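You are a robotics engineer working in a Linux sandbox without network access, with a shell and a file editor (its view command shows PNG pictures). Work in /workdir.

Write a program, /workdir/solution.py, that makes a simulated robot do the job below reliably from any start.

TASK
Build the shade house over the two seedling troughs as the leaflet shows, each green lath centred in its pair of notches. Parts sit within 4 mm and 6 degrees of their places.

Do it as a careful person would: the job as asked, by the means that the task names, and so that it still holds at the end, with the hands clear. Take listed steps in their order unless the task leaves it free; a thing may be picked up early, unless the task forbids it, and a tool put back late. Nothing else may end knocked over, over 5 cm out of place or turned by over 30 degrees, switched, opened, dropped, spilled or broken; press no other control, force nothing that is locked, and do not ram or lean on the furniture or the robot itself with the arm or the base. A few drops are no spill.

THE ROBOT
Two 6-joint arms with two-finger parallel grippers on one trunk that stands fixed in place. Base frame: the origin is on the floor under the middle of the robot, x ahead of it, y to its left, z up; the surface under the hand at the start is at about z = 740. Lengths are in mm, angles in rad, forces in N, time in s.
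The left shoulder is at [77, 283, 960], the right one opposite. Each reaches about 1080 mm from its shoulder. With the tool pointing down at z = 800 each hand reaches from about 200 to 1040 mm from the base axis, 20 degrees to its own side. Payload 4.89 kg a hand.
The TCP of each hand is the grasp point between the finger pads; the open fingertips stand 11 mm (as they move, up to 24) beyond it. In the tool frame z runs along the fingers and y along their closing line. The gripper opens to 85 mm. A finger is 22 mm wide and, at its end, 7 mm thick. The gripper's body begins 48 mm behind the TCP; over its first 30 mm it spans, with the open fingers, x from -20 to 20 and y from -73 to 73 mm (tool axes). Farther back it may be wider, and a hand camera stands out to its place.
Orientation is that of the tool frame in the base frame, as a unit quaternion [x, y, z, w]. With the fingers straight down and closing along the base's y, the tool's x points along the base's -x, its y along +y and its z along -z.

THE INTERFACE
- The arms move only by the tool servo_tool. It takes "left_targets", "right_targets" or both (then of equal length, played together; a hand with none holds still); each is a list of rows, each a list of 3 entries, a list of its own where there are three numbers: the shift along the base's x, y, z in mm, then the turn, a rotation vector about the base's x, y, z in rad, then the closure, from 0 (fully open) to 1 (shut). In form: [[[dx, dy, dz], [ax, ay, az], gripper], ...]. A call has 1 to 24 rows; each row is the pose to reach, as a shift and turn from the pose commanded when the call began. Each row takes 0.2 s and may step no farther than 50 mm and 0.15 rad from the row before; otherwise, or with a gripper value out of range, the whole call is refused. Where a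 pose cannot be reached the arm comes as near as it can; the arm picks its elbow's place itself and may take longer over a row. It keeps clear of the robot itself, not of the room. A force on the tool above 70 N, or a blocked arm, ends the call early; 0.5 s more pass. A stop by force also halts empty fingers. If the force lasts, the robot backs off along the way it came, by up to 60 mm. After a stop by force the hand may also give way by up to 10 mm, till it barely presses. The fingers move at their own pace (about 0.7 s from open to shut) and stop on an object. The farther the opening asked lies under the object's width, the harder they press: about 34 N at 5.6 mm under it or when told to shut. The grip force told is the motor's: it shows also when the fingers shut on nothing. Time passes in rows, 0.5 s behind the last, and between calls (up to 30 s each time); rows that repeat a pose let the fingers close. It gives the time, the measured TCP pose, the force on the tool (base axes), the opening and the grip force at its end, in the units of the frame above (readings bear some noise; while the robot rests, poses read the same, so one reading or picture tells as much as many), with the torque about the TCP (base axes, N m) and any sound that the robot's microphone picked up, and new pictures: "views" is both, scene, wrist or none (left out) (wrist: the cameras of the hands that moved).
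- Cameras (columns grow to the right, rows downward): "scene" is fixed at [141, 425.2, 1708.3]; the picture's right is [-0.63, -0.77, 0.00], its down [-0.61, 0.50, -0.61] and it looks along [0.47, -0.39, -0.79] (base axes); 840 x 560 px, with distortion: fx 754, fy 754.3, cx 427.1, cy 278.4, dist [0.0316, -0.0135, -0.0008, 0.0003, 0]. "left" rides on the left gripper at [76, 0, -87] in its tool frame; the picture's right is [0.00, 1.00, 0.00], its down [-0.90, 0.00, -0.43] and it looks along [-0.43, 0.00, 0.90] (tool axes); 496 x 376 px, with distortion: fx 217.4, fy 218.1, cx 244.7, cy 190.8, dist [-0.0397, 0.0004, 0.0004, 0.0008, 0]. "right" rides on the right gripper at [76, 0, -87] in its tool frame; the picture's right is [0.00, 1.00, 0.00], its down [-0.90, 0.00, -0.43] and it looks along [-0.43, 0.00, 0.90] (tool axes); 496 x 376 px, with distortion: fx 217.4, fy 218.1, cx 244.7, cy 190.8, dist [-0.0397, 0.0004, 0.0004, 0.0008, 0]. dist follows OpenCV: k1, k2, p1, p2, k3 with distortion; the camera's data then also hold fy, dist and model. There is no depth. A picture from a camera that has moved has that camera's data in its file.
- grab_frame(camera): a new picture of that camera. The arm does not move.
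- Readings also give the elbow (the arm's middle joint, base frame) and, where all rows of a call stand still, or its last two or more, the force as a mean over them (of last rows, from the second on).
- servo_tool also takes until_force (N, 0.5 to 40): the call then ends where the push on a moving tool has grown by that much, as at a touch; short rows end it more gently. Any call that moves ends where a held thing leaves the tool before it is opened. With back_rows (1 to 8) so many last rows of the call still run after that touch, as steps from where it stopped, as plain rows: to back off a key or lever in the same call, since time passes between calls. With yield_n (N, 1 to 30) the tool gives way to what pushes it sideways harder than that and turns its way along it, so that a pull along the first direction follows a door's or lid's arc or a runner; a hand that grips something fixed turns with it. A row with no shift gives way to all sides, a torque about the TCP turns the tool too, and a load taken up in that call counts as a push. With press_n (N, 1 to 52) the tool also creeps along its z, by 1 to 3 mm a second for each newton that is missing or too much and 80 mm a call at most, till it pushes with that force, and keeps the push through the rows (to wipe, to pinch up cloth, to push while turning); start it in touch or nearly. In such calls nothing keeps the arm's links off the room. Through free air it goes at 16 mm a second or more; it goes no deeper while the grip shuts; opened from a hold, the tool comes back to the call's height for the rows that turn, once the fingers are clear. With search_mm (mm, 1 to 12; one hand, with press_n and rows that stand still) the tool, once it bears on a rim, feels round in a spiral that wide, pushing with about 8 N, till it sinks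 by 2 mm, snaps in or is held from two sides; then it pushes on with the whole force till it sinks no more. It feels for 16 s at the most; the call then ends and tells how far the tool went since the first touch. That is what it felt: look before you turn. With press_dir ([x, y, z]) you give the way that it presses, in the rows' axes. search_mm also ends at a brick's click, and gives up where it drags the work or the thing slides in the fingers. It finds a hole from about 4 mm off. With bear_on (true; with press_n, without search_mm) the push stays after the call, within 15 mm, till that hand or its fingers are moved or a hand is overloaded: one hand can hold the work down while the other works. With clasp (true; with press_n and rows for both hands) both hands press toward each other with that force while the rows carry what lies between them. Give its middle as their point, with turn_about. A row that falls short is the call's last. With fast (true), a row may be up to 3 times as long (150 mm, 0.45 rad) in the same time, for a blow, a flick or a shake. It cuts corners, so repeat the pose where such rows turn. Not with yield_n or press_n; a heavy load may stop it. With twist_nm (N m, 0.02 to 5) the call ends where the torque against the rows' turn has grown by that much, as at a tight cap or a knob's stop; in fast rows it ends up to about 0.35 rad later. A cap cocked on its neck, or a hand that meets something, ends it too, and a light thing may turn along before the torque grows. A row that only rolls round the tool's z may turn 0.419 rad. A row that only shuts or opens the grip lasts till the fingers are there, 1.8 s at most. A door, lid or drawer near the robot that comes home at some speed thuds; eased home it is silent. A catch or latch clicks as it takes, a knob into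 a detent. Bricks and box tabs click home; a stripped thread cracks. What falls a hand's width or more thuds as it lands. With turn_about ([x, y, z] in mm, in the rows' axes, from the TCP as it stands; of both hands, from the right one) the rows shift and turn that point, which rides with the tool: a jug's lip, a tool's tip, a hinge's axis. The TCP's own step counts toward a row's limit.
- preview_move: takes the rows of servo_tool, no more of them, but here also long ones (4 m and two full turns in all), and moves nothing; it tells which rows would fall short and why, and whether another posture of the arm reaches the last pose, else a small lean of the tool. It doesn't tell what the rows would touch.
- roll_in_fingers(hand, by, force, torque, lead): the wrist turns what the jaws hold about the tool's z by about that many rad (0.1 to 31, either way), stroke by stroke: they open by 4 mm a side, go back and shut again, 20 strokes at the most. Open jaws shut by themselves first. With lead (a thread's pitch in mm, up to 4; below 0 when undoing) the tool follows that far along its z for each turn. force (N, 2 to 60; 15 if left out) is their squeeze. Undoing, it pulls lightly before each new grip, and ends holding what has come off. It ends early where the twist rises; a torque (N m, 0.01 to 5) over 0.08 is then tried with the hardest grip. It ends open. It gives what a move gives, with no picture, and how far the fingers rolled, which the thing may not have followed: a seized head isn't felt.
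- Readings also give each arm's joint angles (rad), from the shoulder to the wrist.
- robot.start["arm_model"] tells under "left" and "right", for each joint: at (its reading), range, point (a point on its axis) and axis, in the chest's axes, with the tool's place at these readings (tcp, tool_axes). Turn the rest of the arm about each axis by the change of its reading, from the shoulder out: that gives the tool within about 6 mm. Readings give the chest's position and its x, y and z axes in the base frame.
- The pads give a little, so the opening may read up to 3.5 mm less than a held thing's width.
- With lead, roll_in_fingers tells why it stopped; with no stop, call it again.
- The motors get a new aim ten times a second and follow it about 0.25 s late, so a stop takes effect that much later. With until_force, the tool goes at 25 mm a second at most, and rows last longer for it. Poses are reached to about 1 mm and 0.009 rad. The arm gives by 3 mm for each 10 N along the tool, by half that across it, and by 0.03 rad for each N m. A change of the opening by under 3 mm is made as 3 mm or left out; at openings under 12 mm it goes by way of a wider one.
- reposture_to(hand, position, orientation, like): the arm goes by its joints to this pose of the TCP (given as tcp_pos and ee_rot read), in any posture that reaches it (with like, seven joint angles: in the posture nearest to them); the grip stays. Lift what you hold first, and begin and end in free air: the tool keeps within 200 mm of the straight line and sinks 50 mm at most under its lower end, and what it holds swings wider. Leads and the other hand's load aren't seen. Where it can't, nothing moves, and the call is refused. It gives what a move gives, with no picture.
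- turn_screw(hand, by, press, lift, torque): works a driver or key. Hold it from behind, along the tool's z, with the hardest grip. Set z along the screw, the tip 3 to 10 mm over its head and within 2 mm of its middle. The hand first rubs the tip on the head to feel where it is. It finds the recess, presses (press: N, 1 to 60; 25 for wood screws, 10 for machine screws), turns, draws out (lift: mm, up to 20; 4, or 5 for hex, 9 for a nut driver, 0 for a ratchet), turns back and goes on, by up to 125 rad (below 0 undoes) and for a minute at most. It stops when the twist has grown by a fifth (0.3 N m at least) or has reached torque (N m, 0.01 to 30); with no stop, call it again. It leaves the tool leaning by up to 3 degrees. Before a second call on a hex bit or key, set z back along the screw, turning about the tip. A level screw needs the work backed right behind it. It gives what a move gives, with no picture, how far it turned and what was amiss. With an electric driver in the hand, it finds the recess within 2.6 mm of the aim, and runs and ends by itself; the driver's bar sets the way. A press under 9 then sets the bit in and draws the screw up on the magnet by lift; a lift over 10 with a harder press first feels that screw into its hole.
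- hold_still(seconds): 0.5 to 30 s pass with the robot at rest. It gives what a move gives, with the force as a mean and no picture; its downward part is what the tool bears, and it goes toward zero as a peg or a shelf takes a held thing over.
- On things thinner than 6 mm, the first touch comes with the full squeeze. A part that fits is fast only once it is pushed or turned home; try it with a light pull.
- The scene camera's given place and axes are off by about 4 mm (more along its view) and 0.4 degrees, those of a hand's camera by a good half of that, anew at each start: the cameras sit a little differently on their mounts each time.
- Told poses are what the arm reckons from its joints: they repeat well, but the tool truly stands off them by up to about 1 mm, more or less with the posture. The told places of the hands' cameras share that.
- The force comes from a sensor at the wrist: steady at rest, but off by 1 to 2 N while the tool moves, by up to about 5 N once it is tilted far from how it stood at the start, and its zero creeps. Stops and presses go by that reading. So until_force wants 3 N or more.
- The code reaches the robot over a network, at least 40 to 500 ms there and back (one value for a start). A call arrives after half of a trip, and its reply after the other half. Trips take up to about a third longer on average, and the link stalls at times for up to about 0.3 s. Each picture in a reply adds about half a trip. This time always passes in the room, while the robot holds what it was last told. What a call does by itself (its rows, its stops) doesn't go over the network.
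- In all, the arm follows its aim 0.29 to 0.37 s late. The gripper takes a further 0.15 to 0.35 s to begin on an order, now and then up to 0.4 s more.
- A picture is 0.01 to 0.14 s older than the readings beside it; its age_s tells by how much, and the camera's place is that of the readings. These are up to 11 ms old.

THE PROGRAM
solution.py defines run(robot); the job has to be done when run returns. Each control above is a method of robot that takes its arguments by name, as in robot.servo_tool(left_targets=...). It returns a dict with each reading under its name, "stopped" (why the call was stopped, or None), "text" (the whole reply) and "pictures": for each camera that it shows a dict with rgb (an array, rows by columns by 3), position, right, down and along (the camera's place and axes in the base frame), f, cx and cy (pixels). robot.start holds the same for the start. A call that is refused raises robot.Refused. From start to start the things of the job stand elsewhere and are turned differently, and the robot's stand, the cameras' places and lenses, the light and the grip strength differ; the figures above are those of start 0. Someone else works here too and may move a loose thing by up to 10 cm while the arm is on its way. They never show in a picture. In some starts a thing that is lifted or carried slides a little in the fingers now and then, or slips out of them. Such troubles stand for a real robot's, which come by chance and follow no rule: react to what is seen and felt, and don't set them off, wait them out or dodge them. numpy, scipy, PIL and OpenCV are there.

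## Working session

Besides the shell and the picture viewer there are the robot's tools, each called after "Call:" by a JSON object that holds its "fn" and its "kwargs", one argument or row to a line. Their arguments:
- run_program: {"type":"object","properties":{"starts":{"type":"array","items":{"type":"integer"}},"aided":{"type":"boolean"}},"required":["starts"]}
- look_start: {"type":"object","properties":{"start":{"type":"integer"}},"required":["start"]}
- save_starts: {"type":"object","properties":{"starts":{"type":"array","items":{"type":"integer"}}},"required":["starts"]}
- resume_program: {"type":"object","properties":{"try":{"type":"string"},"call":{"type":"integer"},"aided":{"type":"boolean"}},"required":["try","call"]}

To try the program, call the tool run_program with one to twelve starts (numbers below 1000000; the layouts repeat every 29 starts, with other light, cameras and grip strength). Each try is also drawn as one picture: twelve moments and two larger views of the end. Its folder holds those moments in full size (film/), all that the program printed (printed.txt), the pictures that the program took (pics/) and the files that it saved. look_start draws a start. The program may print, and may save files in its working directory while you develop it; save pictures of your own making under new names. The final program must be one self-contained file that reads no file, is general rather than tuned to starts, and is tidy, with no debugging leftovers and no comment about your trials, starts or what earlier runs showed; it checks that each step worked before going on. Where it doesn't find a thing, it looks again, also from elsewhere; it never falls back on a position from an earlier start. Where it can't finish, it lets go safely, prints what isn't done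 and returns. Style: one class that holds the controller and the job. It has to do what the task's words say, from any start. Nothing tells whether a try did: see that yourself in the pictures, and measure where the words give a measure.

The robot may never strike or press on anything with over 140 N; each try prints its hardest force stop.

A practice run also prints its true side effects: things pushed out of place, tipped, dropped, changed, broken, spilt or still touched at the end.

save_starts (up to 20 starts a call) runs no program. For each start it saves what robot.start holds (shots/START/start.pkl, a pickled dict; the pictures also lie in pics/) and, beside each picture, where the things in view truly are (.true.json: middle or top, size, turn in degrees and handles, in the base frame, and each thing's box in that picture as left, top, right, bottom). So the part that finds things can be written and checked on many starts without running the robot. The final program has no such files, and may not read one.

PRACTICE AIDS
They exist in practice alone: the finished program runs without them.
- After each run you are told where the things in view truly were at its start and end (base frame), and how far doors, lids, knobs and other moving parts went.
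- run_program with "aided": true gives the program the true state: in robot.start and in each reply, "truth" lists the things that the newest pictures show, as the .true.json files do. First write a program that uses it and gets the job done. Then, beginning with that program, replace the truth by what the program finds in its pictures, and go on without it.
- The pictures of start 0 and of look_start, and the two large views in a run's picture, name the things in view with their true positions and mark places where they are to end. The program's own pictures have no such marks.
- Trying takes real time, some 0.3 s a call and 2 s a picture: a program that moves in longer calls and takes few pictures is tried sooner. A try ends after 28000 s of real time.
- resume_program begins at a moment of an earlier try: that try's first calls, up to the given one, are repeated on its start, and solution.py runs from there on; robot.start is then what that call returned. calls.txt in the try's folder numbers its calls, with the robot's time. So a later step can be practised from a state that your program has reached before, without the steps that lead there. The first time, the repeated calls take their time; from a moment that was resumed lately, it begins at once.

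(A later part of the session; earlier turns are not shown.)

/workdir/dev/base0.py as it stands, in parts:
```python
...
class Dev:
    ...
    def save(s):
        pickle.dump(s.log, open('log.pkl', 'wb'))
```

Call:
{"fn": "run_program", "kwargs": {
  "starts": [2013,2014,2015,2016,2017,2018,2019,2020,2021,2022,2023,2024],
  "aided": false
}}

```text
start 2013: the program ran to its end; ended at 889 s after 421 calls; force stops 0; side effects: none; picture: runs/034_start2013/film.png
truly, at the start (base frame, mm): seedling trough middle [602.0, 437.0, 772.0], turned -93.0 degrees; seedling trough middle [693.0, 391.0, 772.0], turned -106.0 degrees; round post middle [775.0, 438.0, 825.0], turned -90.0 degrees; round post middle [775.0, 378.0, 825.0], turned -90.0 degrees; round post middle [775.0, 318.0, 825.0], turned -90.0 degrees; round post middle [775.0, 258.0, 825.0], turned -90.0 degrees; notched beam middle [599.0, 48.0, 761.0], turned -90.0 degrees; notched beam middle [546.0, 48.0, 761.0], turned -90.0 degrees; green lath middle [695.0, -132.0, 757.0], turned -90.0 degrees; green lath middle [695.0, -176.0, 757.0], turned -90.0 degrees; green lath middle [695.0, -220.0, 757.0], turned -90.0 degrees; green lath middle [695.0, -264.0, 757.0], turned -90.0 degrees; green lath middle [695.0, -308.0, 757.0], turned -90.0 degrees; green lath middle [651.0, -366.0, 757.0], turned 99.0 degrees; black potting board middle [675.0, 48.0, 755.0], turned -90.0 degrees; shade house floor middle [730.0, 48.0, 762.0], turned -90.0 degrees
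truly, at the end (base frame, mm): seedling trough middle [768.0, 48.0, 786.0], turned 90.0 degrees; seedling trough middle [692.0, 48.0, 786.0], turned 90.0 degrees; round post middle [660.0, -74.0, 827.0], turned 79.0 degrees; round post middle [660.0, 170.0, 827.0], turned -105.0 degrees; round post middle [800.0, 170.0, 827.0], turned -105.0 degrees; round post middle [800.0, -74.0, 827.0], turned -120.0 degrees; notched beam middle [660.0, 48.0, 891.0], turned -90.0 degrees; notched beam middle [801.0, 48.0, 891.0], turned -90.0 degrees; green lath middle [730.0, 103.0, 899.0], turned 90.0 degrees; green lath middle [731.0, 140.0, 899.0], turned -90.0 degrees; green lath middle [730.0, -7.0, 899.0], turned -90.0 degrees; green lath middle [731.0, 67.0, 899.0], turned -90.0 degrees; green lath middle [730.0, 30.0, 899.0], turned -90.0 degrees; green lath middle [730.0, -44.0, 899.0], turned 90.0 degrees
Setback: a post slipped out of the fingers
The shade house is built.

start 2014: the program ran to its end; ended at 702 s after 414 calls; force stops 0; side effects: none; picture: runs/034_start2014/film.png
truly, at the start (base frame, mm): seedling trough middle [524.0, 323.0, 772.0], turned 26.0 degrees; seedling trough middle [733.0, 424.0, 772.0], turned -89.0 degrees; round post middle [675.0, 438.0, 825.0], turned -90.0 degrees; round post middle [675.0, 378.0, 825.0], turned -90.0 degrees; round post middle [675.0, 318.0, 825.0], turned -90.0 degrees; round post middle [675.0, 258.0, 825.0], turned -90.0 degrees; notched beam middle [499.0, 48.0, 761.0], turned -90.0 degrees; notched beam middle [428.0, 64.0, 761.0], turned 89.0 degrees; green lath middle [642.0, -140.0, 757.0], turned -93.0 degrees; green lath middle [595.0, -176.0, 757.0], turned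 -90.0 degrees; green lath middle [636.0, -214.0, 757.0], turned -93.0 degrees; green lath middle [595.0, -264.0, 757.0], turned -90.0 degrees; green lath middle [595.0, -308.0, 757.0], turned -90.0 degrees; green lath middle [595.0, -352.0, 757.0], turned -90.0 degrees; shade house floor middle [630.0, 48.0, 762.0], turned -90.0 degrees; black potting board middle [575.0, 48.0, 755.0], turned -90.0 degrees
truly, at the end (base frame, mm): seedling trough middle [668.0, 48.0, 786.0], turned -90.0 degrees; seedling trough middle [592.0, 48.0, 786.0], turned 90.0 degrees; round post middle [700.0, -74.0, 827.0], turned -133.0 degrees; round post middle [560.0, 170.0, 827.0], turned -120.0 degrees; round post middle [560.0, -74.0, 827.0], turned -120.0 degrees; round post middle [700.0, 170.0, 827.0], turned -105.0 degrees; notched beam middle [559.0, 48.0, 891.0], turned -90.0 degrees; notched beam middle [700.0, 48.0, 891.0], turned 90.0 degrees; green lath middle [629.0, 30.0, 899.0], turned -90.0 degrees; green lath middle [630.0, -44.0, 899.0], turned -90.0 degrees; green lath middle [629.0, -7.0, 899.0], turned -90.0 degrees; green lath middle [629.0, 66.0, 899.0], turned -90.0 degrees; green lath middle [629.0, 103.0, 899.0], turned -90.0 degrees; green lath middle [629.0, 140.0, 899.0], turned -90.0 degrees
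Setback: something has been moved
The shade house is built.

start 2015: the program ran to its end; ended at 610 s after 360 calls; force stops 0; side effects: none; picture: runs/034_start2015/film.png
truly, at the start (base frame, mm): seedling trough middle [650.0, 348.0, 772.0], turned -90.0 degrees; seedling trough middle [738.0, 294.0, 772.0], turned -106.0 degrees; round post middle [825.0, 438.0, 825.0], turned -90.0 degrees; round post middle [825.0, 378.0, 825.0], turned -90.0 degrees; round post middle [825.0, 318.0, 825.0], turned -90.0 degrees; round post middle [825.0, 258.0, 825.0], turned -90.0 degrees; notched beam middle [649.0, 48.0, 761.0], turned -90.0 degrees; notched beam middle [576.0, 252.0, 761.0], turned -82.0 degrees; green lath middle [745.0, -132.0, 757.0], turned -90.0 degrees; green lath middle [608.0, -173.0, 757.0], turned 175.0 degrees; green lath middle [745.0, -220.0, 757.0], turned -90.0 degrees; green lath middle [745.0, -264.0, 757.0], turned -90.0 degrees; green lath middle [745.0, -308.0, 757.0], turned -90.0 degrees; green lath middle [707.0, -378.0, 757.0], turned -68.0 degrees; black potting board middle [725.0, 48.0, 755.0], turned -90.0 degrees; shade house floor middle [780.0, 48.0, 762.0], turned -90.0 degrees
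truly, at the end (base frame, mm): seedling trough middle [742.0, 48.0, 786.0], turned 90.0 degrees; seedling trough middle [818.0, 48.0, 786.0], turned 90.0 degrees; round post middle [710.0, -73.0, 827.0], turned -135.0 degrees; round post middle [710.0, 170.0, 827.0], turned -105.0 degrees; round post middle [850.0, -74.0, 827.0], turned -120.0 degrees; round post middle [850.0, 170.0, 827.0], turned -105.0 degrees; notched beam middle [850.0, 48.0, 891.0], turned -90.0 degrees; notched beam middle [710.0, 49.0, 891.0], turned -90.0 degrees; green lath middle [780.0, -44.0, 899.0], turned -90.0 degrees; green lath middle [780.0, 140.0, 899.0], turned -90.0 degrees; green lath middle [780.0, 30.0, 899.0], turned -90.0 degrees; green lath middle [780.0, 103.0, 899.0], turned -90.0 degrees; green lath middle [780.0, 67.0, 899.0], turned -90.0 degrees; green lath middle [780.0, -7.0, 899.0], turned -90.0 degrees
The shade house is built.

start 2016: the program ran to its end; ended at 607 s after 364 calls; force stops 0; side effects: none; picture: runs/034_start2016/film.png
truly, at the start (base frame, mm): seedling trough middle [575.0, 221.0, 772.0], turned 56.0 degrees; seedling trough middle [717.0, 224.0, 772.0], turned 81.0 degrees; round post middle [775.0, 338.0, 825.0], turned -90.0 degrees; round post middle [775.0, 278.0, 825.0], turned -90.0 degrees; round post middle [775.0, 218.0, 825.0], turned -90.0 degrees; round post middle [775.0, 158.0, 825.0], turned -90.0 degrees; notched beam middle [599.0, -52.0, 761.0], turned -90.0 degrees; notched beam middle [546.0, -52.0, 761.0], turned -90.0 degrees; green lath middle [612.0, -223.0, 757.0], turned -88.0 degrees; green lath middle [695.0, -276.0, 757.0], turned -90.0 degrees; green lath middle [695.0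, -320.0, 757.0], turned -90.0 degrees; green lath middle [695.0, -364.0, 757.0], turned -90.0 degrees; green lath middle [695.0, -408.0, 757.0], turned -90.0 degrees; green lath middle [692.0, -480.0, 757.0], turned -107.0 degrees; black potting board middle [675.0, -52.0, 755.0], turned -90.0 degrees; shade house floor middle [730.0, -52.0, 762.0], turned -90.0 degrees
truly, at the end (base frame, mm): seedling trough middle [768.0, -52.0, 786.0], turned -90.0 degrees; seedling trough middle [692.0, -52.0, 786.0], turned -90.0 degrees; round post middle [660.0, -174.0, 827.0], turned -120.0 degrees; round post middle [800.0, 70.0, 827.0], turned -105.0 degrees; round post middle [660.0, 70.0, 827.0], turned -105.0 degrees; round post middle [800.0, -174.0, 827.0], turned -120.0 degrees; notched beam middle [660.0, -52.0, 891.0], turned -90.0 degrees; notched beam middle [801.0, -52.0, 891.0], turned -90.0 degrees; green lath middle [730.0, -34.0, 899.0], turned -90.0 degrees; green lath middle [730.0, 40.0, 899.0], turned -90.0 degrees; green lath middle [730.0, 3.0, 899.0], turned -90.0 degrees; green lath middle [730.0, -70.0, 899.0], turned -90.0 degrees; green lath middle [730.0, -108.0, 899.0], turned -90.0 degrees
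The shade house is built.

start 2017: the program ran to its end; ended at 604 s after 368 calls; force stops 0; side effects: none; picture: runs/034_start2017/film.png
truly, at the start (base frame, mm): seedling trough middle [549.0, 333.0, 772.0], turned 66.0 degrees; seedling trough middle [682.0, 271.0, 772.0], turned 98.0 degrees; round post middle [775.0, 338.0, 825.0], turned -90.0 degrees; round post middle [775.0, 278.0, 825.0], turned -90.0 degrees; round post middle [775.0, 218.0, 825.0], turned -90.0 degrees; round post middle [775.0, 158.0, 825.0], turned -90.0 degrees; notched beam middle [599.0, -52.0, 761.0], turned -90.0 degrees; notched beam middle [546.0, -52.0, 761.0], turned -90.0 degrees; green lath middle [695.0, -232.0, 757.0], turned -90.0 degrees; green lath middle [695.0, -276.0, 757.0], turned -90.0 degrees; green lath middle [695.0, -320.0, 757.0], turned -90.0 degrees; green lath middle [695.0, -364.0, 757.0], turned -90.0 degrees; green lath middle [695.0, -408.0, 757.0], turned -90.0 degrees; green lath middle [695.0, -452.0, 757.0], turned -90.0 degrees; black potting board middle [675.0, -52.0, 755.0], turned -90.0 degrees; shade house floor middle [730.0, -52.0, 762.0], turned -90.0 degrees
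truly, at the end (base frame, mm): seedling trough middle [768.0, -52.0, 786.0], turned -90.0 degrees; seedling trough middle [692.0, -52.0, 786.0], turned 90.0 degrees; round post middle [660.0, -174.0, 827.0], turned -120.0 degrees; round post middle [800.0, 70.0, 827.0], turned -105.0 degrees; round post middle [660.0, 70.0, 827.0], turned -105.0 degrees; round post middle [800.0, -174.0, 827.0], turned -120.0 degrees; notched beam middle [660.0, -53.0, 891.0], turned -90.0 degrees; notched beam middle [800.0, -53.0, 891.0], turned -90.0 degrees; green lath middle [730.0, -145.0, 899.0], turned -90.0 degrees; green lath middle [729.0, 40.0, 899.0], turned -90.0 degrees; green lath middle [730.0, 3.0, 899.0], turned -90.0 degrees; green lath middle [729.0, -34.0, 899.0], turned -90.0 degrees; green lath middle [729.0, -71.0, 899.0], turned -90.0 degrees; green lath middle [729.0, -108.0, 899.0], turned -90.0 degrees
The shade house is built.

start 2018: the program ran to its end; ended at 872 s after 432 calls; force stops 0; side effects: none; picture: runs/034_start2018/film.png
truly, at the start (base frame, mm): seedling trough middle [502.0, 359.0, 772.0], turned -165.0 degrees; seedling trough middle [723.0, 253.0, 772.0], turned 86.0 degrees; round post middle [675.0, 338.0, 825.0], turned -90.0 degrees; round post middle [675.0, 278.0, 825.0], turned -90.0 degrees; round post middle [675.0, 218.0, 825.0], turned -90.0 degrees; round post middle [675.0, 158.0, 825.0], turned -90.0 degrees; notched beam middle [499.0, -52.0, 761.0], turned -90.0 degrees; notched beam middle [431.0, 9.0, 761.0], turned -81.0 degrees; green lath middle [595.0, -232.0, 757.0], turned -90.0 degrees; green lath middle [595.0, -276.0, 757.0], turned -90.0 degrees; green lath middle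 [595.0, -320.0, 757.0], turned -90.0 degrees; green lath middle [595.0, -364.0, 757.0], turned -90.0 degrees; green lath middle [595.0, -408.0, 757.0], turned -90.0 degrees; green lath middle [696.0, -500.0, 748.0], turned 95.0 degrees; shade house floor middle [630.0, -52.0, 762.0], turned -90.0 degrees; black potting board middle [575.0, -52.0, 755.0], turned -90.0 degrees
truly, at the end (base frame, mm): seedling trough middle [668.0, -52.0, 786.0], turned 90.0 degrees; seedling trough middle [592.0, -52.0, 786.0], turned -90.0 degrees; round post middle [700.0, 70.0, 827.0], turned -90.0 degrees; round post middle [700.0, -174.0, 827.0], turned -135.0 degrees; round post middle [560.0, -174.0, 827.0], turned -135.0 degrees; round post middle [560.0, 70.0, 827.0], turned -90.0 degrees; notched beam middle [560.0, -52.0, 891.0], turned -90.0 degrees; notched beam middle [700.0, -51.0, 891.0], turned -90.0 degrees; green lath middle [630.0, -107.0, 899.0], turned -90.0 degrees; green lath middle [630.0, 41.0, 899.0], turned -90.0 degrees; green lath middle [630.0, 4.0, 899.0], turned -90.0 degrees; green lath middle [630.0, -33.0, 899.0], turned -90.0 degrees; green lath middle [630.0, -70.0, 899.0], turned -90.0 degrees; green lath middle [632.0, -144.0, 899.0], turned -90.0 degrees
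Setback: something has been moved
The shade house is built.

start 2019: the program ran to its end; ended at 647 s after 379 calls; force stops 0; side effects: none; picture: runs/034_start2019/film.png
truly, at the start (base frame, mm): seedling trough middle [516.0, 366.0, 772.0], turned 16.0 degrees; seedling trough middle [584.0, 215.0, 772.0], turned -73.0 degrees; round post middle [675.0, 338.0, 825.0], turned -90.0 degrees; round post middle [675.0, 278.0, 825.0], turned -90.0 degrees; round post middle [675.0, 218.0, 825.0], turned -90.0 degrees; round post middle [675.0, 158.0, 825.0], turned -90.0 degrees; notched beam middle [499.0, -52.0, 761.0], turned -90.0 degrees; notched beam middle [436.0, -139.0, 761.0], turned -78.0 degrees; green lath middle [595.0, -232.0, 757.0], turned -90.0 degrees; green lath middle [595.0, -276.0, 757.0], turned -90.0 degrees; green lath middle [595.0, -320.0, 757.0], turned -90.0 degrees; green lath middle [595.0, -364.0, 757.0], turned -90.0 degrees; green lath middle [595.0, -408.0, 757.0], turned -90.0 degrees; green lath middle [595.0, -452.0, 757.0], turned -90.0 degrees; shade house floor middle [630.0, -52.0, 762.0], turned -90.0 degrees; black potting board middle [575.0, -52.0, 755.0], turned -90.0 degrees
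truly, at the end (base frame, mm): seedling trough middle [668.0, -52.0, 786.0], turned -90.0 degrees; seedling trough middle [592.0, -52.0, 786.0], turned -90.0 degrees; round post middle [560.0, -174.0, 827.0], turned -135.0 degrees; round post middle [700.0, -174.0, 827.0], turned -135.0 degrees; round post middle [560.0, 70.0, 827.0], turned -105.0 degrees; round post middle [700.0, 70.0, 827.0], turned -90.0 degrees; notched beam middle [700.0, -52.0, 891.0], turned -90.0 degrees; notched beam middle [560.0, -52.0, 891.0], turned -90.0 degrees; green lath middle [630.0, -144.0, 899.0], turned -90.0 degrees; green lath middle [631.0, 40.0, 899.0], turned -90.0 degrees; green lath middle [630.0, 3.0, 899.0], turned -90.0 degrees; green lath middle [630.0, -33.0, 899.0], turned -90.0 degrees; green lath middle [630.0, -70.0, 899.0], turned -90.0 degrees; green lath middle [630.0, -107.0, 899.0], turned -90.0 degrees
The shade house is built.

start 2020: the program ran to its end; ended at 598 s after 357 calls; force stops 0; side effects: none; picture: runs/034_start2020/film.png
truly, at the start (base frame, mm): seedling trough middle [570.0, 465.0, 772.0], turned 75.0 degrees; seedling trough middle [685.0, 398.0, 772.0], turned -90.0 degrees; round post middle [775.0, 488.0, 825.0], turned -90.0 degrees; round post middle [775.0, 428.0, 825.0], turned -90.0 degrees; round post middle [775.0, 368.0, 825.0], turned -90.0 degrees; round post middle [775.0, 308.0, 825.0], turned -90.0 degrees; notched beam middle [599.0, 98.0, 761.0], turned -90.0 degrees; notched beam middle [517.0, -66.0, 761.0], turned -95.0 degrees; green lath middle [663.0, -89.0, 757.0], turned 95.0 degrees; green lath middle [695.0, -126.0, 757.0], turned -90.0 degrees; green lath middle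 [695.0, -170.0, 757.0], turned -90.0 degrees; green lath middle [695.0, -214.0, 757.0], turned -90.0 degrees; green lath middle [720.0, -259.0, 757.0], turned 94.0 degrees; green lath middle [695.0, -302.0, 757.0], turned -90.0 degrees; black potting board middle [675.0, 98.0, 755.0], turned -90.0 degrees; shade house floor middle [730.0, 98.0, 762.0], turned -90.0 degrees
truly, at the end (base frame, mm): seedling trough middle [768.0, 98.0, 786.0], turned -90.0 degrees; seedling trough middle [691.0, 98.0, 786.0], turned 90.0 degrees; round post middle [799.0, -24.0, 827.0], turned -135.0 degrees; round post middle [660.0, -24.0, 827.0], turned -135.0 degrees; round post middle [660.0, 220.0, 827.0], turned -90.0 degrees; round post middle [800.0, 220.0, 827.0], turned -90.0 degrees; notched beam middle [659.0, 98.0, 891.0], turned -90.0 degrees; notched beam middle [800.0, 98.0, 891.0], turned -90.0 degrees; green lath middle [730.0, 117.0, 899.0], turned 90.0 degrees; green lath middle [730.0, 153.0, 899.0], turned -90.0 degrees; green lath middle [729.0, 191.0, 899.0], turned -90.0 degrees; green lath middle [730.0, 6.0, 899.0], turned -90.0 degrees; green lath middle [729.0, 80.0, 899.0], turned 90.0 degrees; green lath middle [729.0, 43.0, 899.0], turned -90.0 degrees
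The shade house is built.

start 2021: the program ran to its end; ended at 626 s after 381 calls; force stops 0; side effects: none; picture: runs/034_start2021/film.png
truly, at the start (base frame, mm): seedling trough middle [569.0, 306.0, 772.0], turned 165.0 degrees; seedling trough middle [799.0, 216.0, 769.0], turned 75.0 degrees; round post middle [725.0, 338.0, 825.0], turned -90.0 degrees; round post middle [725.0, 278.0, 825.0], turned -90.0 degrees; round post middle [725.0, 218.0, 825.0], turned -90.0 degrees; round post middle [725.0, 158.0, 825.0], turned -90.0 degrees; notched beam middle [549.0, -52.0, 761.0], turned -90.0 degrees; notched beam middle [496.0, -52.0, 761.0], turned -90.0 degrees; green lath middle [645.0, -232.0, 757.0], turned -90.0 degrees; green lath middle [645.0, -276.0, 757.0], turned -90.0 degrees; green lath middle [645.0, -320.0, 757.0], turned -90.0 degrees; green lath middle [645.0, -364.0, 757.0], turned -90.0 degrees; green lath middle [645.0, -408.0, 757.0], turned -90.0 degrees; green lath middle [614.0, -443.0, 757.0], turned -88.0 degrees; shade house floor middle [680.0, -52.0, 762.0], turned -90.0 degrees; black potting board middle [625.0, -52.0, 755.0], turned -90.0 degrees
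truly, at the end (base frame, mm): seedling trough middle [718.0, -52.0, 786.0], turned 90.0 degrees; seedling trough middle [642.0, -52.0, 786.0], turned -90.0 degrees; round post middle [610.0, -174.0, 827.0], turned -135.0 degrees; round post middle [750.0, 70.0, 827.0], turned -105.0 degrees; round post middle [610.0, 70.0, 827.0], turned -105.0 degrees; round post middle [750.0, -174.0, 827.0], turned -120.0 degrees; notched beam middle [609.0, -52.0, 891.0], turned -90.0 degrees; notched beam middle [750.0, -52.0, 891.0], turned -90.0 degrees; green lath middle [680.0, -70.0, 899.0], turned -90.0 degrees; green lath middle [679.0, 40.0, 899.0], turned -90.0 degrees; green lath middle [680.0, 3.0, 899.0], turned -90.0 degrees; green lath middle [680.0, -34.0, 899.0], turned -90.0 degrees; green lath middle [680.0, -144.0, 899.0], turned -90.0 degrees; green lath middle [679.0, -107.0, 899.0], turned -90.0 degrees
The shade house is built.

start 2022: the program ran to its end; ended at 1120 s after 547 calls; force stops 0; side effects: none; picture: runs/034_start2022/film.png
truly, at the start (base frame, mm): seedling trough middle [606.0, 458.0, 772.0], turned -86.0 degrees; seedling trough middle [695.0, 455.0, 772.0], turned 68.0 degrees; round post middle [775.0, 488.0, 825.0], turned -90.0 degrees; round post middle [775.0, 428.0, 825.0], turned -90.0 degrees; round post middle [775.0, 368.0, 825.0], turned -90.0 degrees; round post middle [775.0, 308.0, 825.0], turned -90.0 degrees; notched beam middle [599.0, 98.0, 761.0], turned -90.0 degrees; notched beam middle [524.0, 412.0, 761.0], turned -94.0 degrees; green lath middle [527.0, -145.0, 757.0], turned 170.0 degrees; green lath middle [695.0, -126.0, 757.0], turned -90.0 degrees; green lath middle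 [695.0, -170.0, 757.0], turned -90.0 degrees; green lath middle [695.0, -214.0, 757.0], turned -90.0 degrees; green lath middle [695.0, -258.0, 757.0], turned -90.0 degrees; green lath middle [593.0, -298.0, 757.0], turned 93.0 degrees; black potting board middle [675.0, 98.0, 755.0], turned -90.0 degrees; shade house floor middle [730.0, 98.0, 762.0], turned -90.0 degrees
truly, at the end (base frame, mm): seedling trough middle [692.0, 98.0, 786.0], turned 90.0 degrees; seedling trough middle [768.0, 98.0, 786.0], turned -90.0 degrees; round post middle [800.0, -24.0, 827.0], turned -135.0 degrees; round post middle [660.0, -24.0, 827.0], turned -133.0 degrees; round post middle [660.0, 220.0, 827.0], turned -90.0 degrees; round post middle [800.0, 220.0, 827.0], turned -90.0 degrees; notched beam middle [800.0, 98.0, 891.0], turned -90.0 degrees; notched beam middle [660.0, 98.0, 891.0], turned 90.0 degrees; green lath middle [730.0, 154.0, 899.0], turned -90.0 degrees; green lath middle [729.0, 191.0, 899.0], turned -90.0 degrees; green lath middle [730.0, 117.0, 899.0], turned -90.0 degrees; green lath middle [730.0, 6.0, 899.0], turned -90.0 degrees; green lath middle [731.0, 43.0, 899.0], turned -90.0 degrees; green lath middle [730.0, 80.0, 899.0], turned 90.0 degrees
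Setback: a beam slipped out of the fingers
Setback: something has been moved
The shade house is built.

start 2023: the program ran to its end; ended at 913 s after 433 calls; force stops 0; side effects: none; picture: runs/034_start2023/film.png
truly, at the start (base frame, mm): seedling trough middle [498.0, 271.0, 772.0], turned 95.0 degrees; seedling trough middle [593.0, 231.0, 772.0], turned 66.0 degrees; round post middle [675.0, 338.0, 825.0], turned -90.0 degrees; round post middle [675.0, 278.0, 825.0], turned -90.0 degrees; round post middle [675.0, 218.0, 825.0], turned -90.0 degrees; round post middle [675.0, 158.0, 825.0], turned -90.0 degrees; notched beam middle [499.0, -52.0, 761.0], turned -90.0 degrees; notched beam middle [446.0, -52.0, 761.0], turned -90.0 degrees; green lath middle [536.0, -229.0, 757.0], turned -83.0 degrees; green lath middle [595.0, -276.0, 757.0], turned -90.0 degrees; green lath middle [595.0, -320.0, 757.0], turned -90.0 degrees; green lath middle [595.0, -364.0, 757.0], turned -90.0 degrees; green lath middle [595.0, -408.0, 757.0], turned -90.0 degrees; green lath middle [604.0, -481.0, 757.0], turned 108.0 degrees; shade house floor middle [630.0, -52.0, 762.0], turned -90.0 degrees; black potting board middle [575.0, -52.0, 755.0], turned -90.0 degrees
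truly, at the end (base frame, mm): seedling trough middle [592.0, -52.0, 786.0], turned 90.0 degrees; seedling trough middle [668.0, -52.0, 786.0], turned -90.0 degrees; round post middle [560.0, -174.0, 827.0], turned -135.0 degrees; round post middle [700.0, -174.0, 827.0], turned -135.0 degrees; round post middle [560.0, 70.0, 827.0], turned -105.0 degrees; round post middle [700.0, 70.0, 827.0], turned -90.0 degrees; notched beam middle [560.0, -52.0, 891.0], turned -90.0 degrees; notched beam middle [701.0, -52.0, 891.0], turned -90.0 degrees; green lath middle [630.0, 40.0, 899.0], turned -90.0 degrees; green lath middle [630.0, -144.0, 899.0], turned -90.0 degrees; green lath middle [630.0, -107.0, 899.0], turned -90.0 degrees; green lath middle [630.0, 3.0, 899.0], turned -90.0 degrees; green lath middle [630.0, -34.0, 899.0], turned -90.0 degrees; green lath middle [629.0, -71.0, 899.0], turned 90.0 degrees
Setback: the fingers did not close on a lath
Setback: the fingers did not close on a lath
The shade house is built.

start 2024: the program ran to its end; ended at 714 s after 388 calls; force stops 0; side effects: none; picture: runs/034_start2024/film.png
truly, at the start (base frame, mm): seedling trough middle [607.0, 332.0, 772.0], turned -115.0 degrees; seedling trough middle [735.0, 248.0, 772.0], turned -90.0 degrees; round post middle [825.0, 338.0, 825.0], turned -90.0 degrees; round post middle [825.0, 278.0, 825.0], turned -90.0 degrees; round post middle [825.0, 218.0, 825.0], turned -90.0 degrees; round post middle [825.0, 158.0, 825.0], turned -90.0 degrees; notched beam middle [649.0, -52.0, 761.0], turned -90.0 degrees; notched beam middle [596.0, -52.0, 761.0], turned -90.0 degrees; green lath middle [745.0, -232.0, 757.0], turned -90.0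 degrees; green lath middle [745.0, -276.0, 757.0], turned -90.0 degrees; green lath middle [745.0, -320.0, 757.0], turned -90.0 degrees; green lath middle [745.0, -364.0, 757.0], turned -90.0 degrees; green lath middle [745.0, -408.0, 757.0], turned -90.0 degrees; green lath middle [695.0, -479.0, 757.0], turned 111.0 degrees; shade house floor middle [780.0, -52.0, 762.0], turned -90.0 degrees; black potting board middle [725.0, -52.0, 755.0], turned -90.0 degrees
truly, at the end (base frame, mm): seedling trough middle [818.0, -51.0, 786.0], turned 90.0 degrees; seedling trough middle [742.0, -52.0, 786.0], turned -90.0 degrees; round post middle [710.0, -174.0, 827.0], turned -125.0 degrees; round post middle [850.0, 70.0, 827.0], turned -105.0 degrees; round post middle [710.0, 71.0, 827.0], turned -105.0 degrees; round post middle [850.0, -173.0, 827.0], turned -105.0 degrees; notched beam middle [710.0, -51.0, 891.0], turned -90.0 degrees; notched beam middle [850.0, -51.0, 891.0], turned -90.0 degrees; green lath middle [780.0, -143.0, 899.0], turned -90.0 degrees; green lath middle [779.0, 41.0, 899.0], turned -90.0 degrees; green lath middle [780.0, 4.0, 899.0], turned -90.0 degrees; green lath middle [779.0, -33.0, 899.0], turned -90.0 degrees; green lath middle [780.0, -70.0, 899.0], turned -90.0 degrees; green lath middle [780.0, -107.0, 899.0], turned 90.0 degrees
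Setback: something has been moved
The shade house is built.
```

View /workdir/runs/034_start2016/film.png

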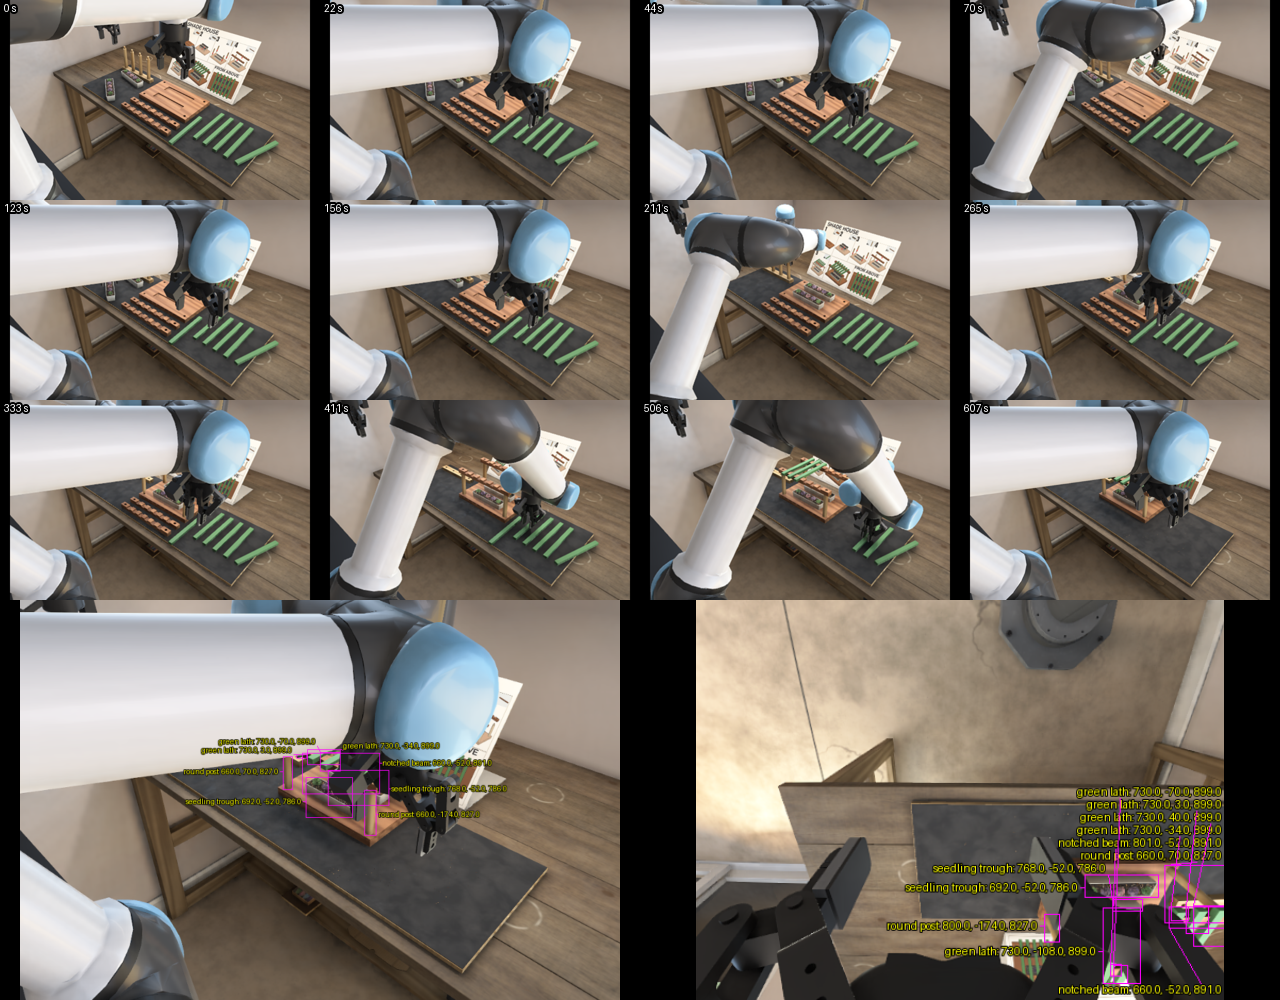

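```bash
cd /workdir && ls runs/034_start2016 runs/034_start2016/film; ls runs/034_start2016/pics | tail -12; tail -15 runs/034_start2016/calls.txt | cut -c1-200; cat runs/034_start2023/printed.txt; ls runs/034_start2023/pics | grep png | tail -30
```

```text
runs/034_start2016:
calls.txt
film
film.png
pics
printed.txt
solution.py

runs/034_start2016/film:
00_0s.png
01_22s.png
02_44s.png
03_70s.png
04_123s.png
05_156s.png
06_211s.png
07_265s.png
08_333s.png
09_411s.png
10_506s.png
11_607s.png
386_right.json
386_right.png
393_right.json
393_right.png
396_right.json
396_right.png
400_right.json
400_right.png
404_right.json
404_right.png
407_right.json
407_right.png
350 583.7 s grab_frame
351 586.2 s servo_tool
352 587.1 s servo_tool
353 587.3 s grab_frame
354 589.5 s servo_tool
355 591.3 s servo_tool
356 592.2 s servo_tool
357 592.3 s grab_frame
358 593.8 s servo_tool
359 594.6 s servo_tool
360 594.8 s grab_frame
361 596.2 s servo_tool
362 597.1 s servo_tool
363 597.2 s grab_frame
364 606.8 s servo_tool
Setback: the fingers did not close on a lath
Setback: the fingers did not close on a lath
The shade house is built.
351_right.png
358_right.png
362_right.png
370_right.png
374_right.png
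377_right.png
380_right.png
384_right.png
387_right.png
390_right.png
393_right.png
397_right.png
407_right.png
413_right.png
417_right.png
425_right.png
429_right.png
432_right.png
435_right.png
438_right.png
442_right.png
447_right.png
450_right.png
454_right.png
463_right.png
470_right.png
473_right.png
476_right.png
479_right.png
482_right.png
```

```bash
cd /workdir && python - <<'E'
from PIL import Image
import glob
fs=sorted(glob.glob('runs/034_start2016/pics/*.png'))[-4:]
print(fs)
im=Image.new('RGB',(992,752))
for i,f in enumerate(fs): im.paste(Image.open(f),((i%2)*496,(i//2)*376))
im.save('/tmp/e2016.png')
E
grep -n "" runs/034_start2023/calls.txt | sed -n 290,433p | awk '{printf "%s %s %s | ", $1,$2,$4} END{print ""}' | sed 's/servo_tool/S/g; s/grab_frame/G/g'
```

```text
['runs/034_start2016/pics/396_right.png', 'runs/034_start2016/pics/400_right.png', 'runs/034_start2016/pics/404_right.png', 'runs/034_start2016/pics/407_right.png']
290:290 597.9 S | 291:291 600.1 S | 292:292 602.3 S | 293:293 604.4 S | 294:294 605.6 S | 295:295 606.1 G | 296:296 610.4 S | 297:297 613.5 S | 298:298 614.9 S | 299:299 615.3 G | 300:300 617.8 S | 301:301 619.9 S | 302:302 622.0 S | 303:303 624.3 S | 304:304 626.0 S | 305:305 628.1 S | 306:306 632.0 S | 307:307 634.2 S | 308:308 634.7 G | 309:309 637.2 S | 310:310 639.6 S | 311:311 641.7 S | 312:312 643.8 S | 313:313 645.1 S | 314:314 645.6 G | 315:315 651.8 S | 316:316 655.1 S | 317:317 656.4 S | 318:318 656.9 G | 319:319 659.2 S | 320:320 661.3 S | 321:321 664.3 S | 322:322 666.4 S | 323:323 668.0 S | 324:324 670.1 S | 325:325 671.4 S | 326:326 671.8 G | 327:327 674.4 S | 328:328 675.7 S | 329:329 676.1 G | 330:330 678.1 S | 331:331 679.4 S | 332:332 679.9 G | 333:333 681.9 S | 334:334 683.2 S | 335:335 683.6 G | 336:336 714.7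 S | 337:337 716.8 S | 338:338 717.3 G | 339:339 719.1 S | 340:340 720.4 S | 341:341 720.8 G | 342:342 722.8 S | 343:343 724.1 S | 344:344 724.6 G | 345:345 726.7 S | 346:346 727.9 S | 347:347 728.4 G | 348:348 735.3 S | 349:349 738.4 S | 350:350 739.8 S | 351:351 740.2 G | 352:352 742.7 S | 353:353 744.8 S | 354:354 746.9 S | 355:355 749.0 S | 356:356 750.8 S | 357:357 752.8 S | 358:358 755.1 S | 359:359 756.4 S | 360:360 756.9 G | 361:361 759.4 S | 362:362 761.8 S | 363:363 763.9 S | 364:364 766.0 S | 365:365 767.3 S | 366:366 767.7 G | 367:367 772.8 S | 368:368 776.1 S | 369:369 777.4 S | 370:370 777.8 G | 371:371 780.2 S | 372:372 782.4 S | 373:373 784.7 S | 374:374 786.9 S | 375:375 788.3 S | 376:376 790.5 S | 377:377 791.7 S | 378:378 792.2 G | 379:379 794.8 S | 380:380 796.1 S | 381:381 796.6 G | 382:382 798.6 S | 383:383 800.0 S | 384:384 800.4 G | 385:385 802.4 S | 386:386 803.6 S | 387:387 804.1 G | 388:388 832.4 S | 389:389 833.6 S | 390:390 834.1 G | 391:391 835.9 S | 392:392 837.2 S | 393:393 837.7 G | 394:394 839.3 S | 395:395 841.0 S | 396:396 842.2 S | 397:397 843.5 S | 398:398 844.0 G | 399:399 846.0 S | 400:400 847.3 S | 401:401 847.7 G | 402:402 854.9 S | 403:403 858.0 S | 404:404 859.3 S | 405:405 859.8 G | 406:406 862.3 S | 407:407 864.4 S | 408:408 866.5 S | 409:409 868.6 S | 410:410 870.3 S | 411:411 872.2 S | 412:412 874.3 S | 413:413 875.6 S | 414:414 876.0 G | 415:415 878.4 S | 416:416 880.7 S | 417:417 882.8 S | 418:418 884.9 S | 419:419 886.2 S | 420:420 886.7 G | 421:421 889.4 S | 422:422 890.7 S | 423:423 891.1 G | 424:424 893.1 S | 425:425 894.5 S | 426:426 895.0 G | 427:427 897.0 S | 428:428 898.3 S | 429:429 898.7 G | 430:430 900.7 S | 431:431 902.0 S | 432:432 902.5 G | 433:433 912.8 S | 
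```

View /tmp/e2016.png

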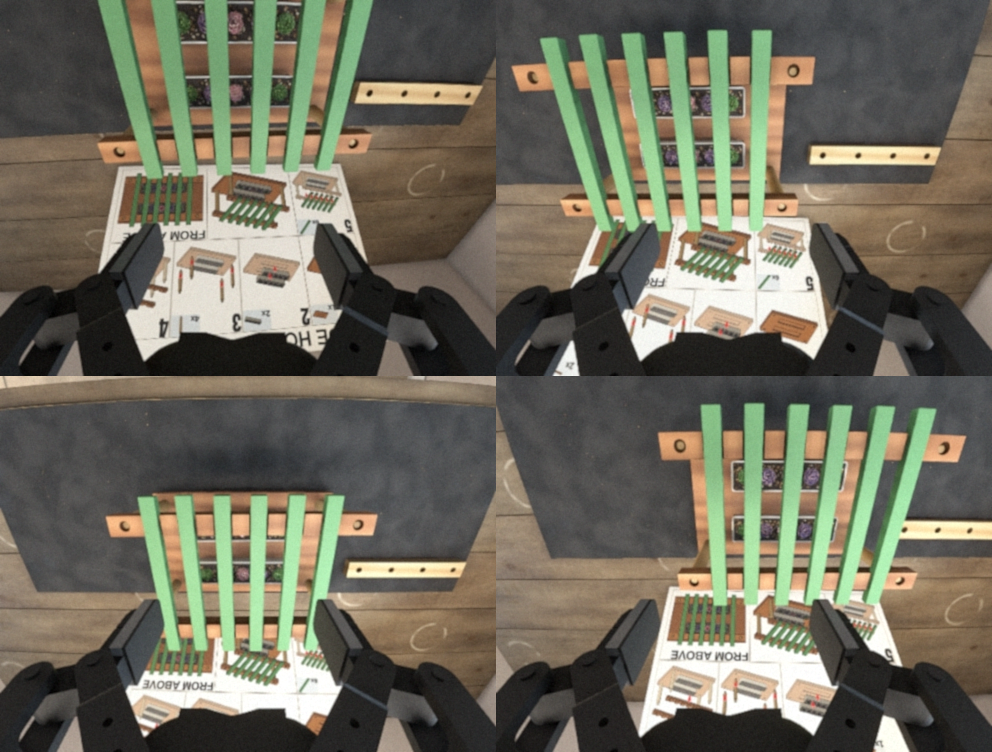

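View /workdir/runs/034_start2023/film.png

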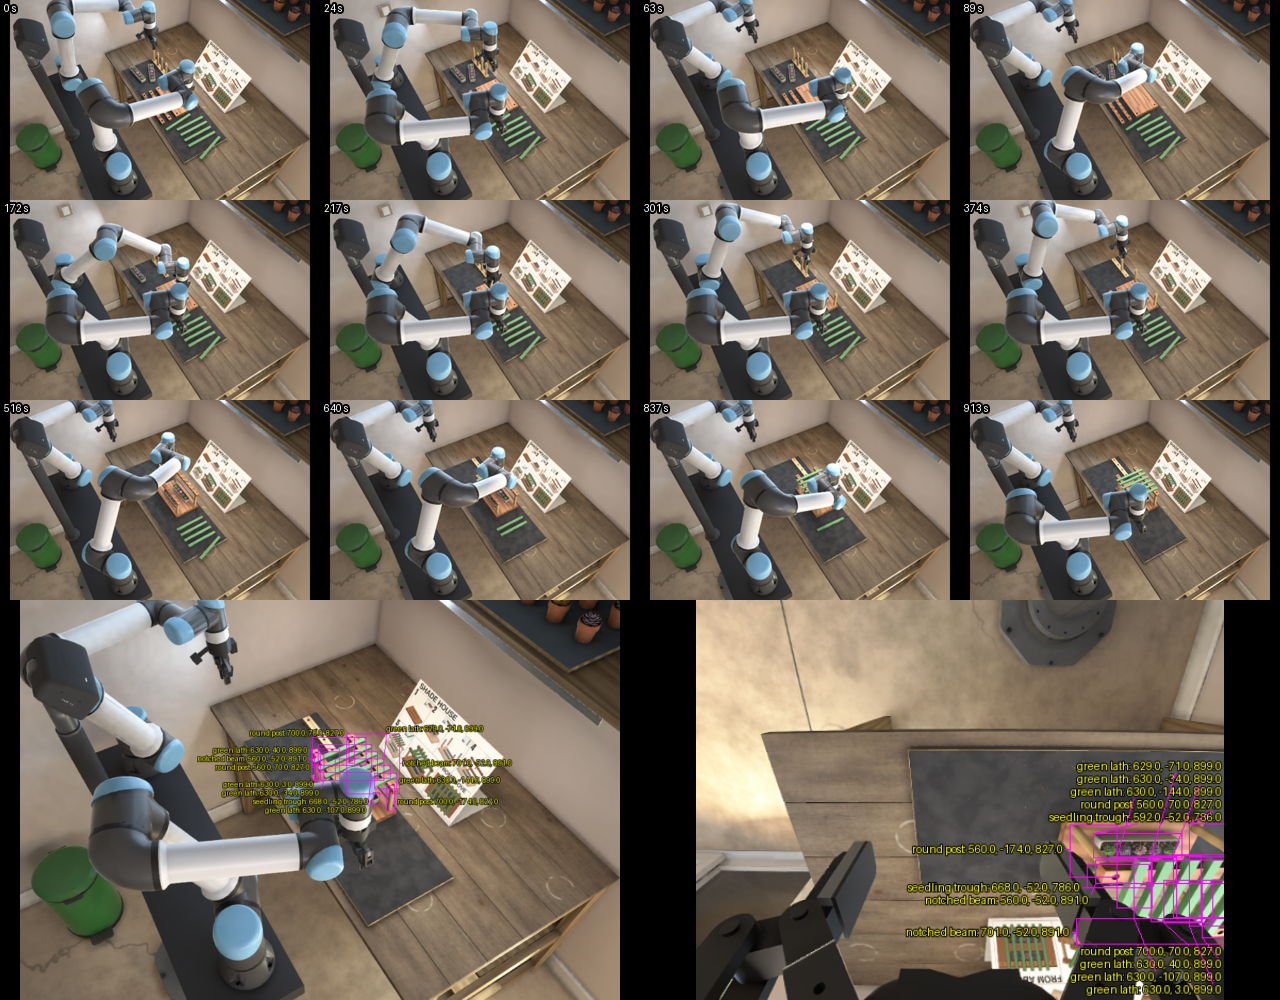

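```bash
cd /workdir && cp solution.py dev/final_v17.py && cp -r dev/src dev/src_v17 && cat > solution.py <<'E'
import numpy as np
def show(tag, r):
    print(tag, r["time"], r["right_tcp_pos"], r["right_finger_gap"], r["right_gripper_force"], r["right_wrist_force"], r.get("stopped"))
def run(robot):
    show("start", robot.start)
    print(robot.start["text"][:600])
    for i in range(2):
        show("hold", robot.hold_still(seconds=0.5))
E
```

```text
(no output)
```

Call:
{"fn": "resume_program", "kwargs": {
  "try": "034_start2023",
  "call": 323
}}

```text
start 2023: the program ran to its end; ended at 671 s after 2 calls; force stops 0; side effects: none; picture: runs/035_start2023/film.png
truly, at the start (base frame, mm): seedling trough middle [498.0, 271.0, 772.0], turned 95.0 degrees; seedling trough middle [593.0, 231.0, 772.0], turned 66.0 degrees; round post middle [675.0, 338.0, 825.0], turned -90.0 degrees; round post middle [675.0, 278.0, 825.0], turned -90.0 degrees; round post middle [675.0, 218.0, 825.0], turned -90.0 degrees; round post middle [675.0, 158.0, 825.0], turned -90.0 degrees; notched beam middle [499.0, -52.0, 761.0], turned -90.0 degrees; notched beam middle [446.0, -52.0, 761.0], turned -90.0 degrees; green lath middle [536.0, -229.0, 757.0], turned -83.0 degrees; green lath middle [595.0, -276.0, 757.0], turned -90.0 degrees; green lath middle [595.0, -320.0, 757.0], turned -90.0 degrees; green lath middle [595.0, -364.0, 757.0], turned -90.0 degrees; green lath middle [595.0, -408.0, 757.0], turned -90.0 degrees; green lath middle [604.0, -481.0, 757.0], turned 108.0 degrees; shade house floor middle [630.0, -52.0, 762.0], turned -90.0 degrees; black potting board middle [575.0, -52.0, 755.0], turned -90.0 degrees
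truly, at the end (base frame, mm): seedling trough middle [592.0, -52.0, 786.0], turned 90.0 degrees; seedling trough middle [668.0, -52.0, 786.0], turned -90.0 degrees; round post middle [560.0, -174.0, 827.0], turned -135.0 degrees; round post middle [700.0, -174.0, 827.0], turned -135.0 degrees; round post middle [560.0, 70.0, 827.0], turned -105.0 degrees; round post middle [700.0, 70.0, 827.0], turned -90.0 degrees; notched beam middle [560.0, -52.0, 891.0], turned -90.0 degrees; notched beam middle [701.0, -52.0, 891.0], turned -90.0 degrees; green lath middle [630.0, 40.0, 899.0], turned -90.0 degrees; green lath middle [595.0, -276.0, 757.0], turned -90.0 degrees; green lath middle [595.0, -325.0, 757.0], turned -91.0 degrees; green lath middle [630.0, 3.0, 899.0], turned -90.0 degrees; green lath middle [630.0, -34.0, 899.0], turned -90.0 degrees; green lath middle [629.0, -71.0, 899.0], turned 90.0 degrees; shade house floor middle [630.0, -52.0, 762.0], turned -90.0 degrees; black potting board middle [575.0, -52.0, 755.0], turned -90.0 degrees
start 668.0 [593.7, -287.4, 845.6] 22.1 0.0 [-0.4, 0.7, 0.9] None
time: 668.0
left_tcp_pos: [399.5, 399.9, 1060.2]
left_ee_rot: [0.002, 1.0, -0.002, 0.001]
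left_wrist_force: [-0.3, 0.4, 0.1]
left_moment: [-0.06, -0.03, 0.04]
left_finger_gap: 28.0
left_gripper_force: 0.1
left_joint angles: [-0.349, -0.431, 0.0, 2.114, 1.684, 1.567, -0.353]
left_elbow: [-104.0, 352.8, 1346.1]
right_tcp_pos: [593.7, -287.4, 845.6]
right_ee_rot: [0.015, 0.981, -0.169, -0.088]
right_wrist_force: [-0.4, 0.7, 0.9]
right_moment: [-0.07, -0.09, 0.04]
right_finger_gap: 22.1
right_gripper_force: 0.0
right_joint angles: [0.133, 0.48, 0.0, 1.763, 2.009, 1.878, 0.201]
right_elbow: [253.0,
hold 669.4 [593.9, -287.3, 845.1] 22.1 0.1 [-0.1, 0.8, 0.9] None
hold 670.9 [593.9, -287.3, 845.1] 22.1 0.0 [-0.1, 0.7, 0.7] None
```

Call:
{"fn": "resume_program", "kwargs": {
  "try": "034_start2023",
  "call": 321
}}

```text
start 2023: the program ran to its end; ended at 667 s after 2 calls; force stops 0; side effects: shade lath is still touched; picture: runs/036_start2023/film.png
truly, at the start (base frame, mm): seedling trough middle [498.0, 271.0, 772.0], turned 95.0 degrees; seedling trough middle [593.0, 231.0, 772.0], turned 66.0 degrees; round post middle [675.0, 338.0, 825.0], turned -90.0 degrees; round post middle [675.0, 278.0, 825.0], turned -90.0 degrees; round post middle [675.0, 218.0, 825.0], turned -90.0 degrees; round post middle [675.0, 158.0, 825.0], turned -90.0 degrees; notched beam middle [499.0, -52.0, 761.0], turned -90.0 degrees; notched beam middle [446.0, -52.0, 761.0], turned -90.0 degrees; green lath middle [536.0, -229.0, 757.0], turned -83.0 degrees; green lath middle [595.0, -276.0, 757.0], turned -90.0 degrees; green lath middle [595.0, -320.0, 757.0], turned -90.0 degrees; green lath middle [595.0, -364.0, 757.0], turned -90.0 degrees; green lath middle [595.0, -408.0, 757.0], turned -90.0 degrees; green lath middle [604.0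, -481.0, 757.0], turned 108.0 degrees; shade house floor middle [630.0, -52.0, 762.0], turned -90.0 degrees; black potting board middle [575.0, -52.0, 755.0], turned -90.0 degrees
truly, at the end (base frame, mm): seedling trough middle [592.0, -52.0, 786.0], turned 90.0 degrees; seedling trough middle [668.0, -52.0, 786.0], turned -90.0 degrees; round post middle [560.0, -174.0, 827.0], turned -135.0 degrees; round post middle [700.0, -174.0, 827.0], turned -135.0 degrees; round post middle [560.0, 70.0, 827.0], turned -105.0 degrees; round post middle [700.0, 70.0, 827.0], turned -90.0 degrees; notched beam middle [560.0, -52.0, 891.0], turned -90.0 degrees; notched beam middle [701.0, -52.0, 891.0], turned -90.0 degrees; green lath middle [630.0, 40.0, 899.0], turned -90.0 degrees; green lath middle [595.0, -276.0, 757.0], turned -90.0 degrees; green lath middle [595.0, -325.0, 757.0], turned -91.0 degrees; green lath middle [630.0, 3.0, 899.0], turned -90.0 degrees; green lath middle [630.0, -34.0, 899.0], turned -90.0 degrees; green lath middle [629.0, -71.0, 899.0], turned 90.0 degrees; shade house floor middle [630.0, -52.0, 762.0], turned -90.0 degrees; black potting board middle [575.0, -52.0, 755.0], turned -90.0 degrees
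start 664.3 [594.1, -309.1, 784.5] 6.1 0.4 [0.2, -0.3, 2.9] None
time: 664.3
left_tcp_pos: [399.5, 399.9, 1060.2]
left_ee_rot: [0.002, 1.0, -0.002, 0.001]
left_wrist_force: [0.2, 0.1, 0.1]
left_mean force: [0.18, 0.16, 0.05]
left_moment: [-0.01, 0.02, 0.03]
left_finger_gap: 28.0
left_gripper_force: 0.0
left_joint angles: [-0.349, -0.431, 0.0, 2.114, 1.684, 1.567, -0.353]
left_elbow: [-104.2, 353.2, 1345.9]
right_tcp_pos: [594.1, -309.1, 784.5]
right_ee_rot: [0.014, 0.981, -0.174, -0.083]
right_wrist_force: [0.2, -0.3, 2.9]
right_mean force: [-0.03, 1.35, 3.33]
right_moment: [-0.11, -0.03, 0.01]
right_finger_gap: 6.1
right_gripper_force: 0.4
right_joint angl
hold 665.7 [594.1, -309.0, 784.5] 6.1 1.2 [0.0, 0.1, 2.7] None
hold 667.2 [594.1, -309.0, 784.5] 6.1 1.2 [-0.1, 0.1, 2.5] None
```

```bash
cd /workdir && sed -n '/def grip_table/,/^    def [a-z_]*plan/p' dev/final_v17.py | head -120; grep -n "    def " dev/final_v17.py | sed -n 40,120p
```

```text
665:    def refit(self, part, views, firm, loose, starts=(), axes=np.eye(3), bias=0.12):
685:    def things(self, kind=None):
690:    def likeness(kind, view):
701:    def paint(self, view, shades, ground):
711:    def colour_maps(self, kind, views, levels):
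730:    def peaks(self, plan, half, contrast, yaws):
753:    def guesses(self, kind, views, rests, count, contrast="all round"):
773:    def sockets(self, kind):
782:    def shows_colour(self, part, views):
797:    def balance(self, hand, views):
808:    def best_views(self, part, views, count):
812:        def shown(view):
818:    def judge(self, kind, pose, views, snug=False):
838:    def missing(self, kind=None):
841:    def candidates(self, kind, views, guesses):
849:    def adopt(self, part, pose):
855:    def find(self, kind, views):
865:    def settled(part):
875:    def find_rack(self, views):
882:    def look_at(self, hand, point, distance, yaw=0.0, pitch=0.0):
892:    def look_round(self, point, radius, distance, count=4):
904:    def look_over(self, hand, shift=0.0):
910:    def calibrate(self, hand, far_views):
918:    def survey(self):
946:    def lose(part):
952:    def search(self, part):
971:    def home_in(self, part, views):
987:    def count_if_seated(self, part):
1000:    def house(self):
1003:    def covered(self, part):
1008:    def check_things(self, views):
1034:    def lay_out_seats(self):
1045:    def seat_pose(self, seat):
1063:    def nearest_turn(kind, goal, pose):
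1071:    def lies_on(part):
1078:    def section(kind, side_up):
1082:    def grips(self, kind, side_up):
1123:    def backed_off(tool, distance):
1127:    def crowding(self, hand, tool, gap, things):
1135:    def strain(self, hand, tools):
1144:    def best_pose(self, hand, tools, strains, gaps, things):
1155:    def plan(self, parts, goals, goal_costs=0.0):
1189:    def free_spots(self, part):
1204:    def freedom(self, part, pose, things):
1212:    def pushes(self, part, others):
1229:    def plan_push(self, part):
1250:    def reach_down(self, hand, part, tool, height):
1257:    def close_on(self, hand, width):
1266:    def pick_up(self, plan):
1294:    def measure_grip(self, hand, view, bias):
1308:    def show_against_board(self, hand, tool):
1323:    def let_go(self, hand):
1329:    def line_up(self, hand, seat, goal, bias):
1350:    def insert(self, hand, seat, goal):
1370:    def set_aside(self, hand):
1387:    def move_aside(self, part):
1409:    def push_free(self, part):
1427:    def build_in(self, parts, seat):
1451:    def advance(self, seats, loose):
1463:    def inspect(self):
1475:    def step(self):
1496:    def build(self):
1510:    def run(self):
```

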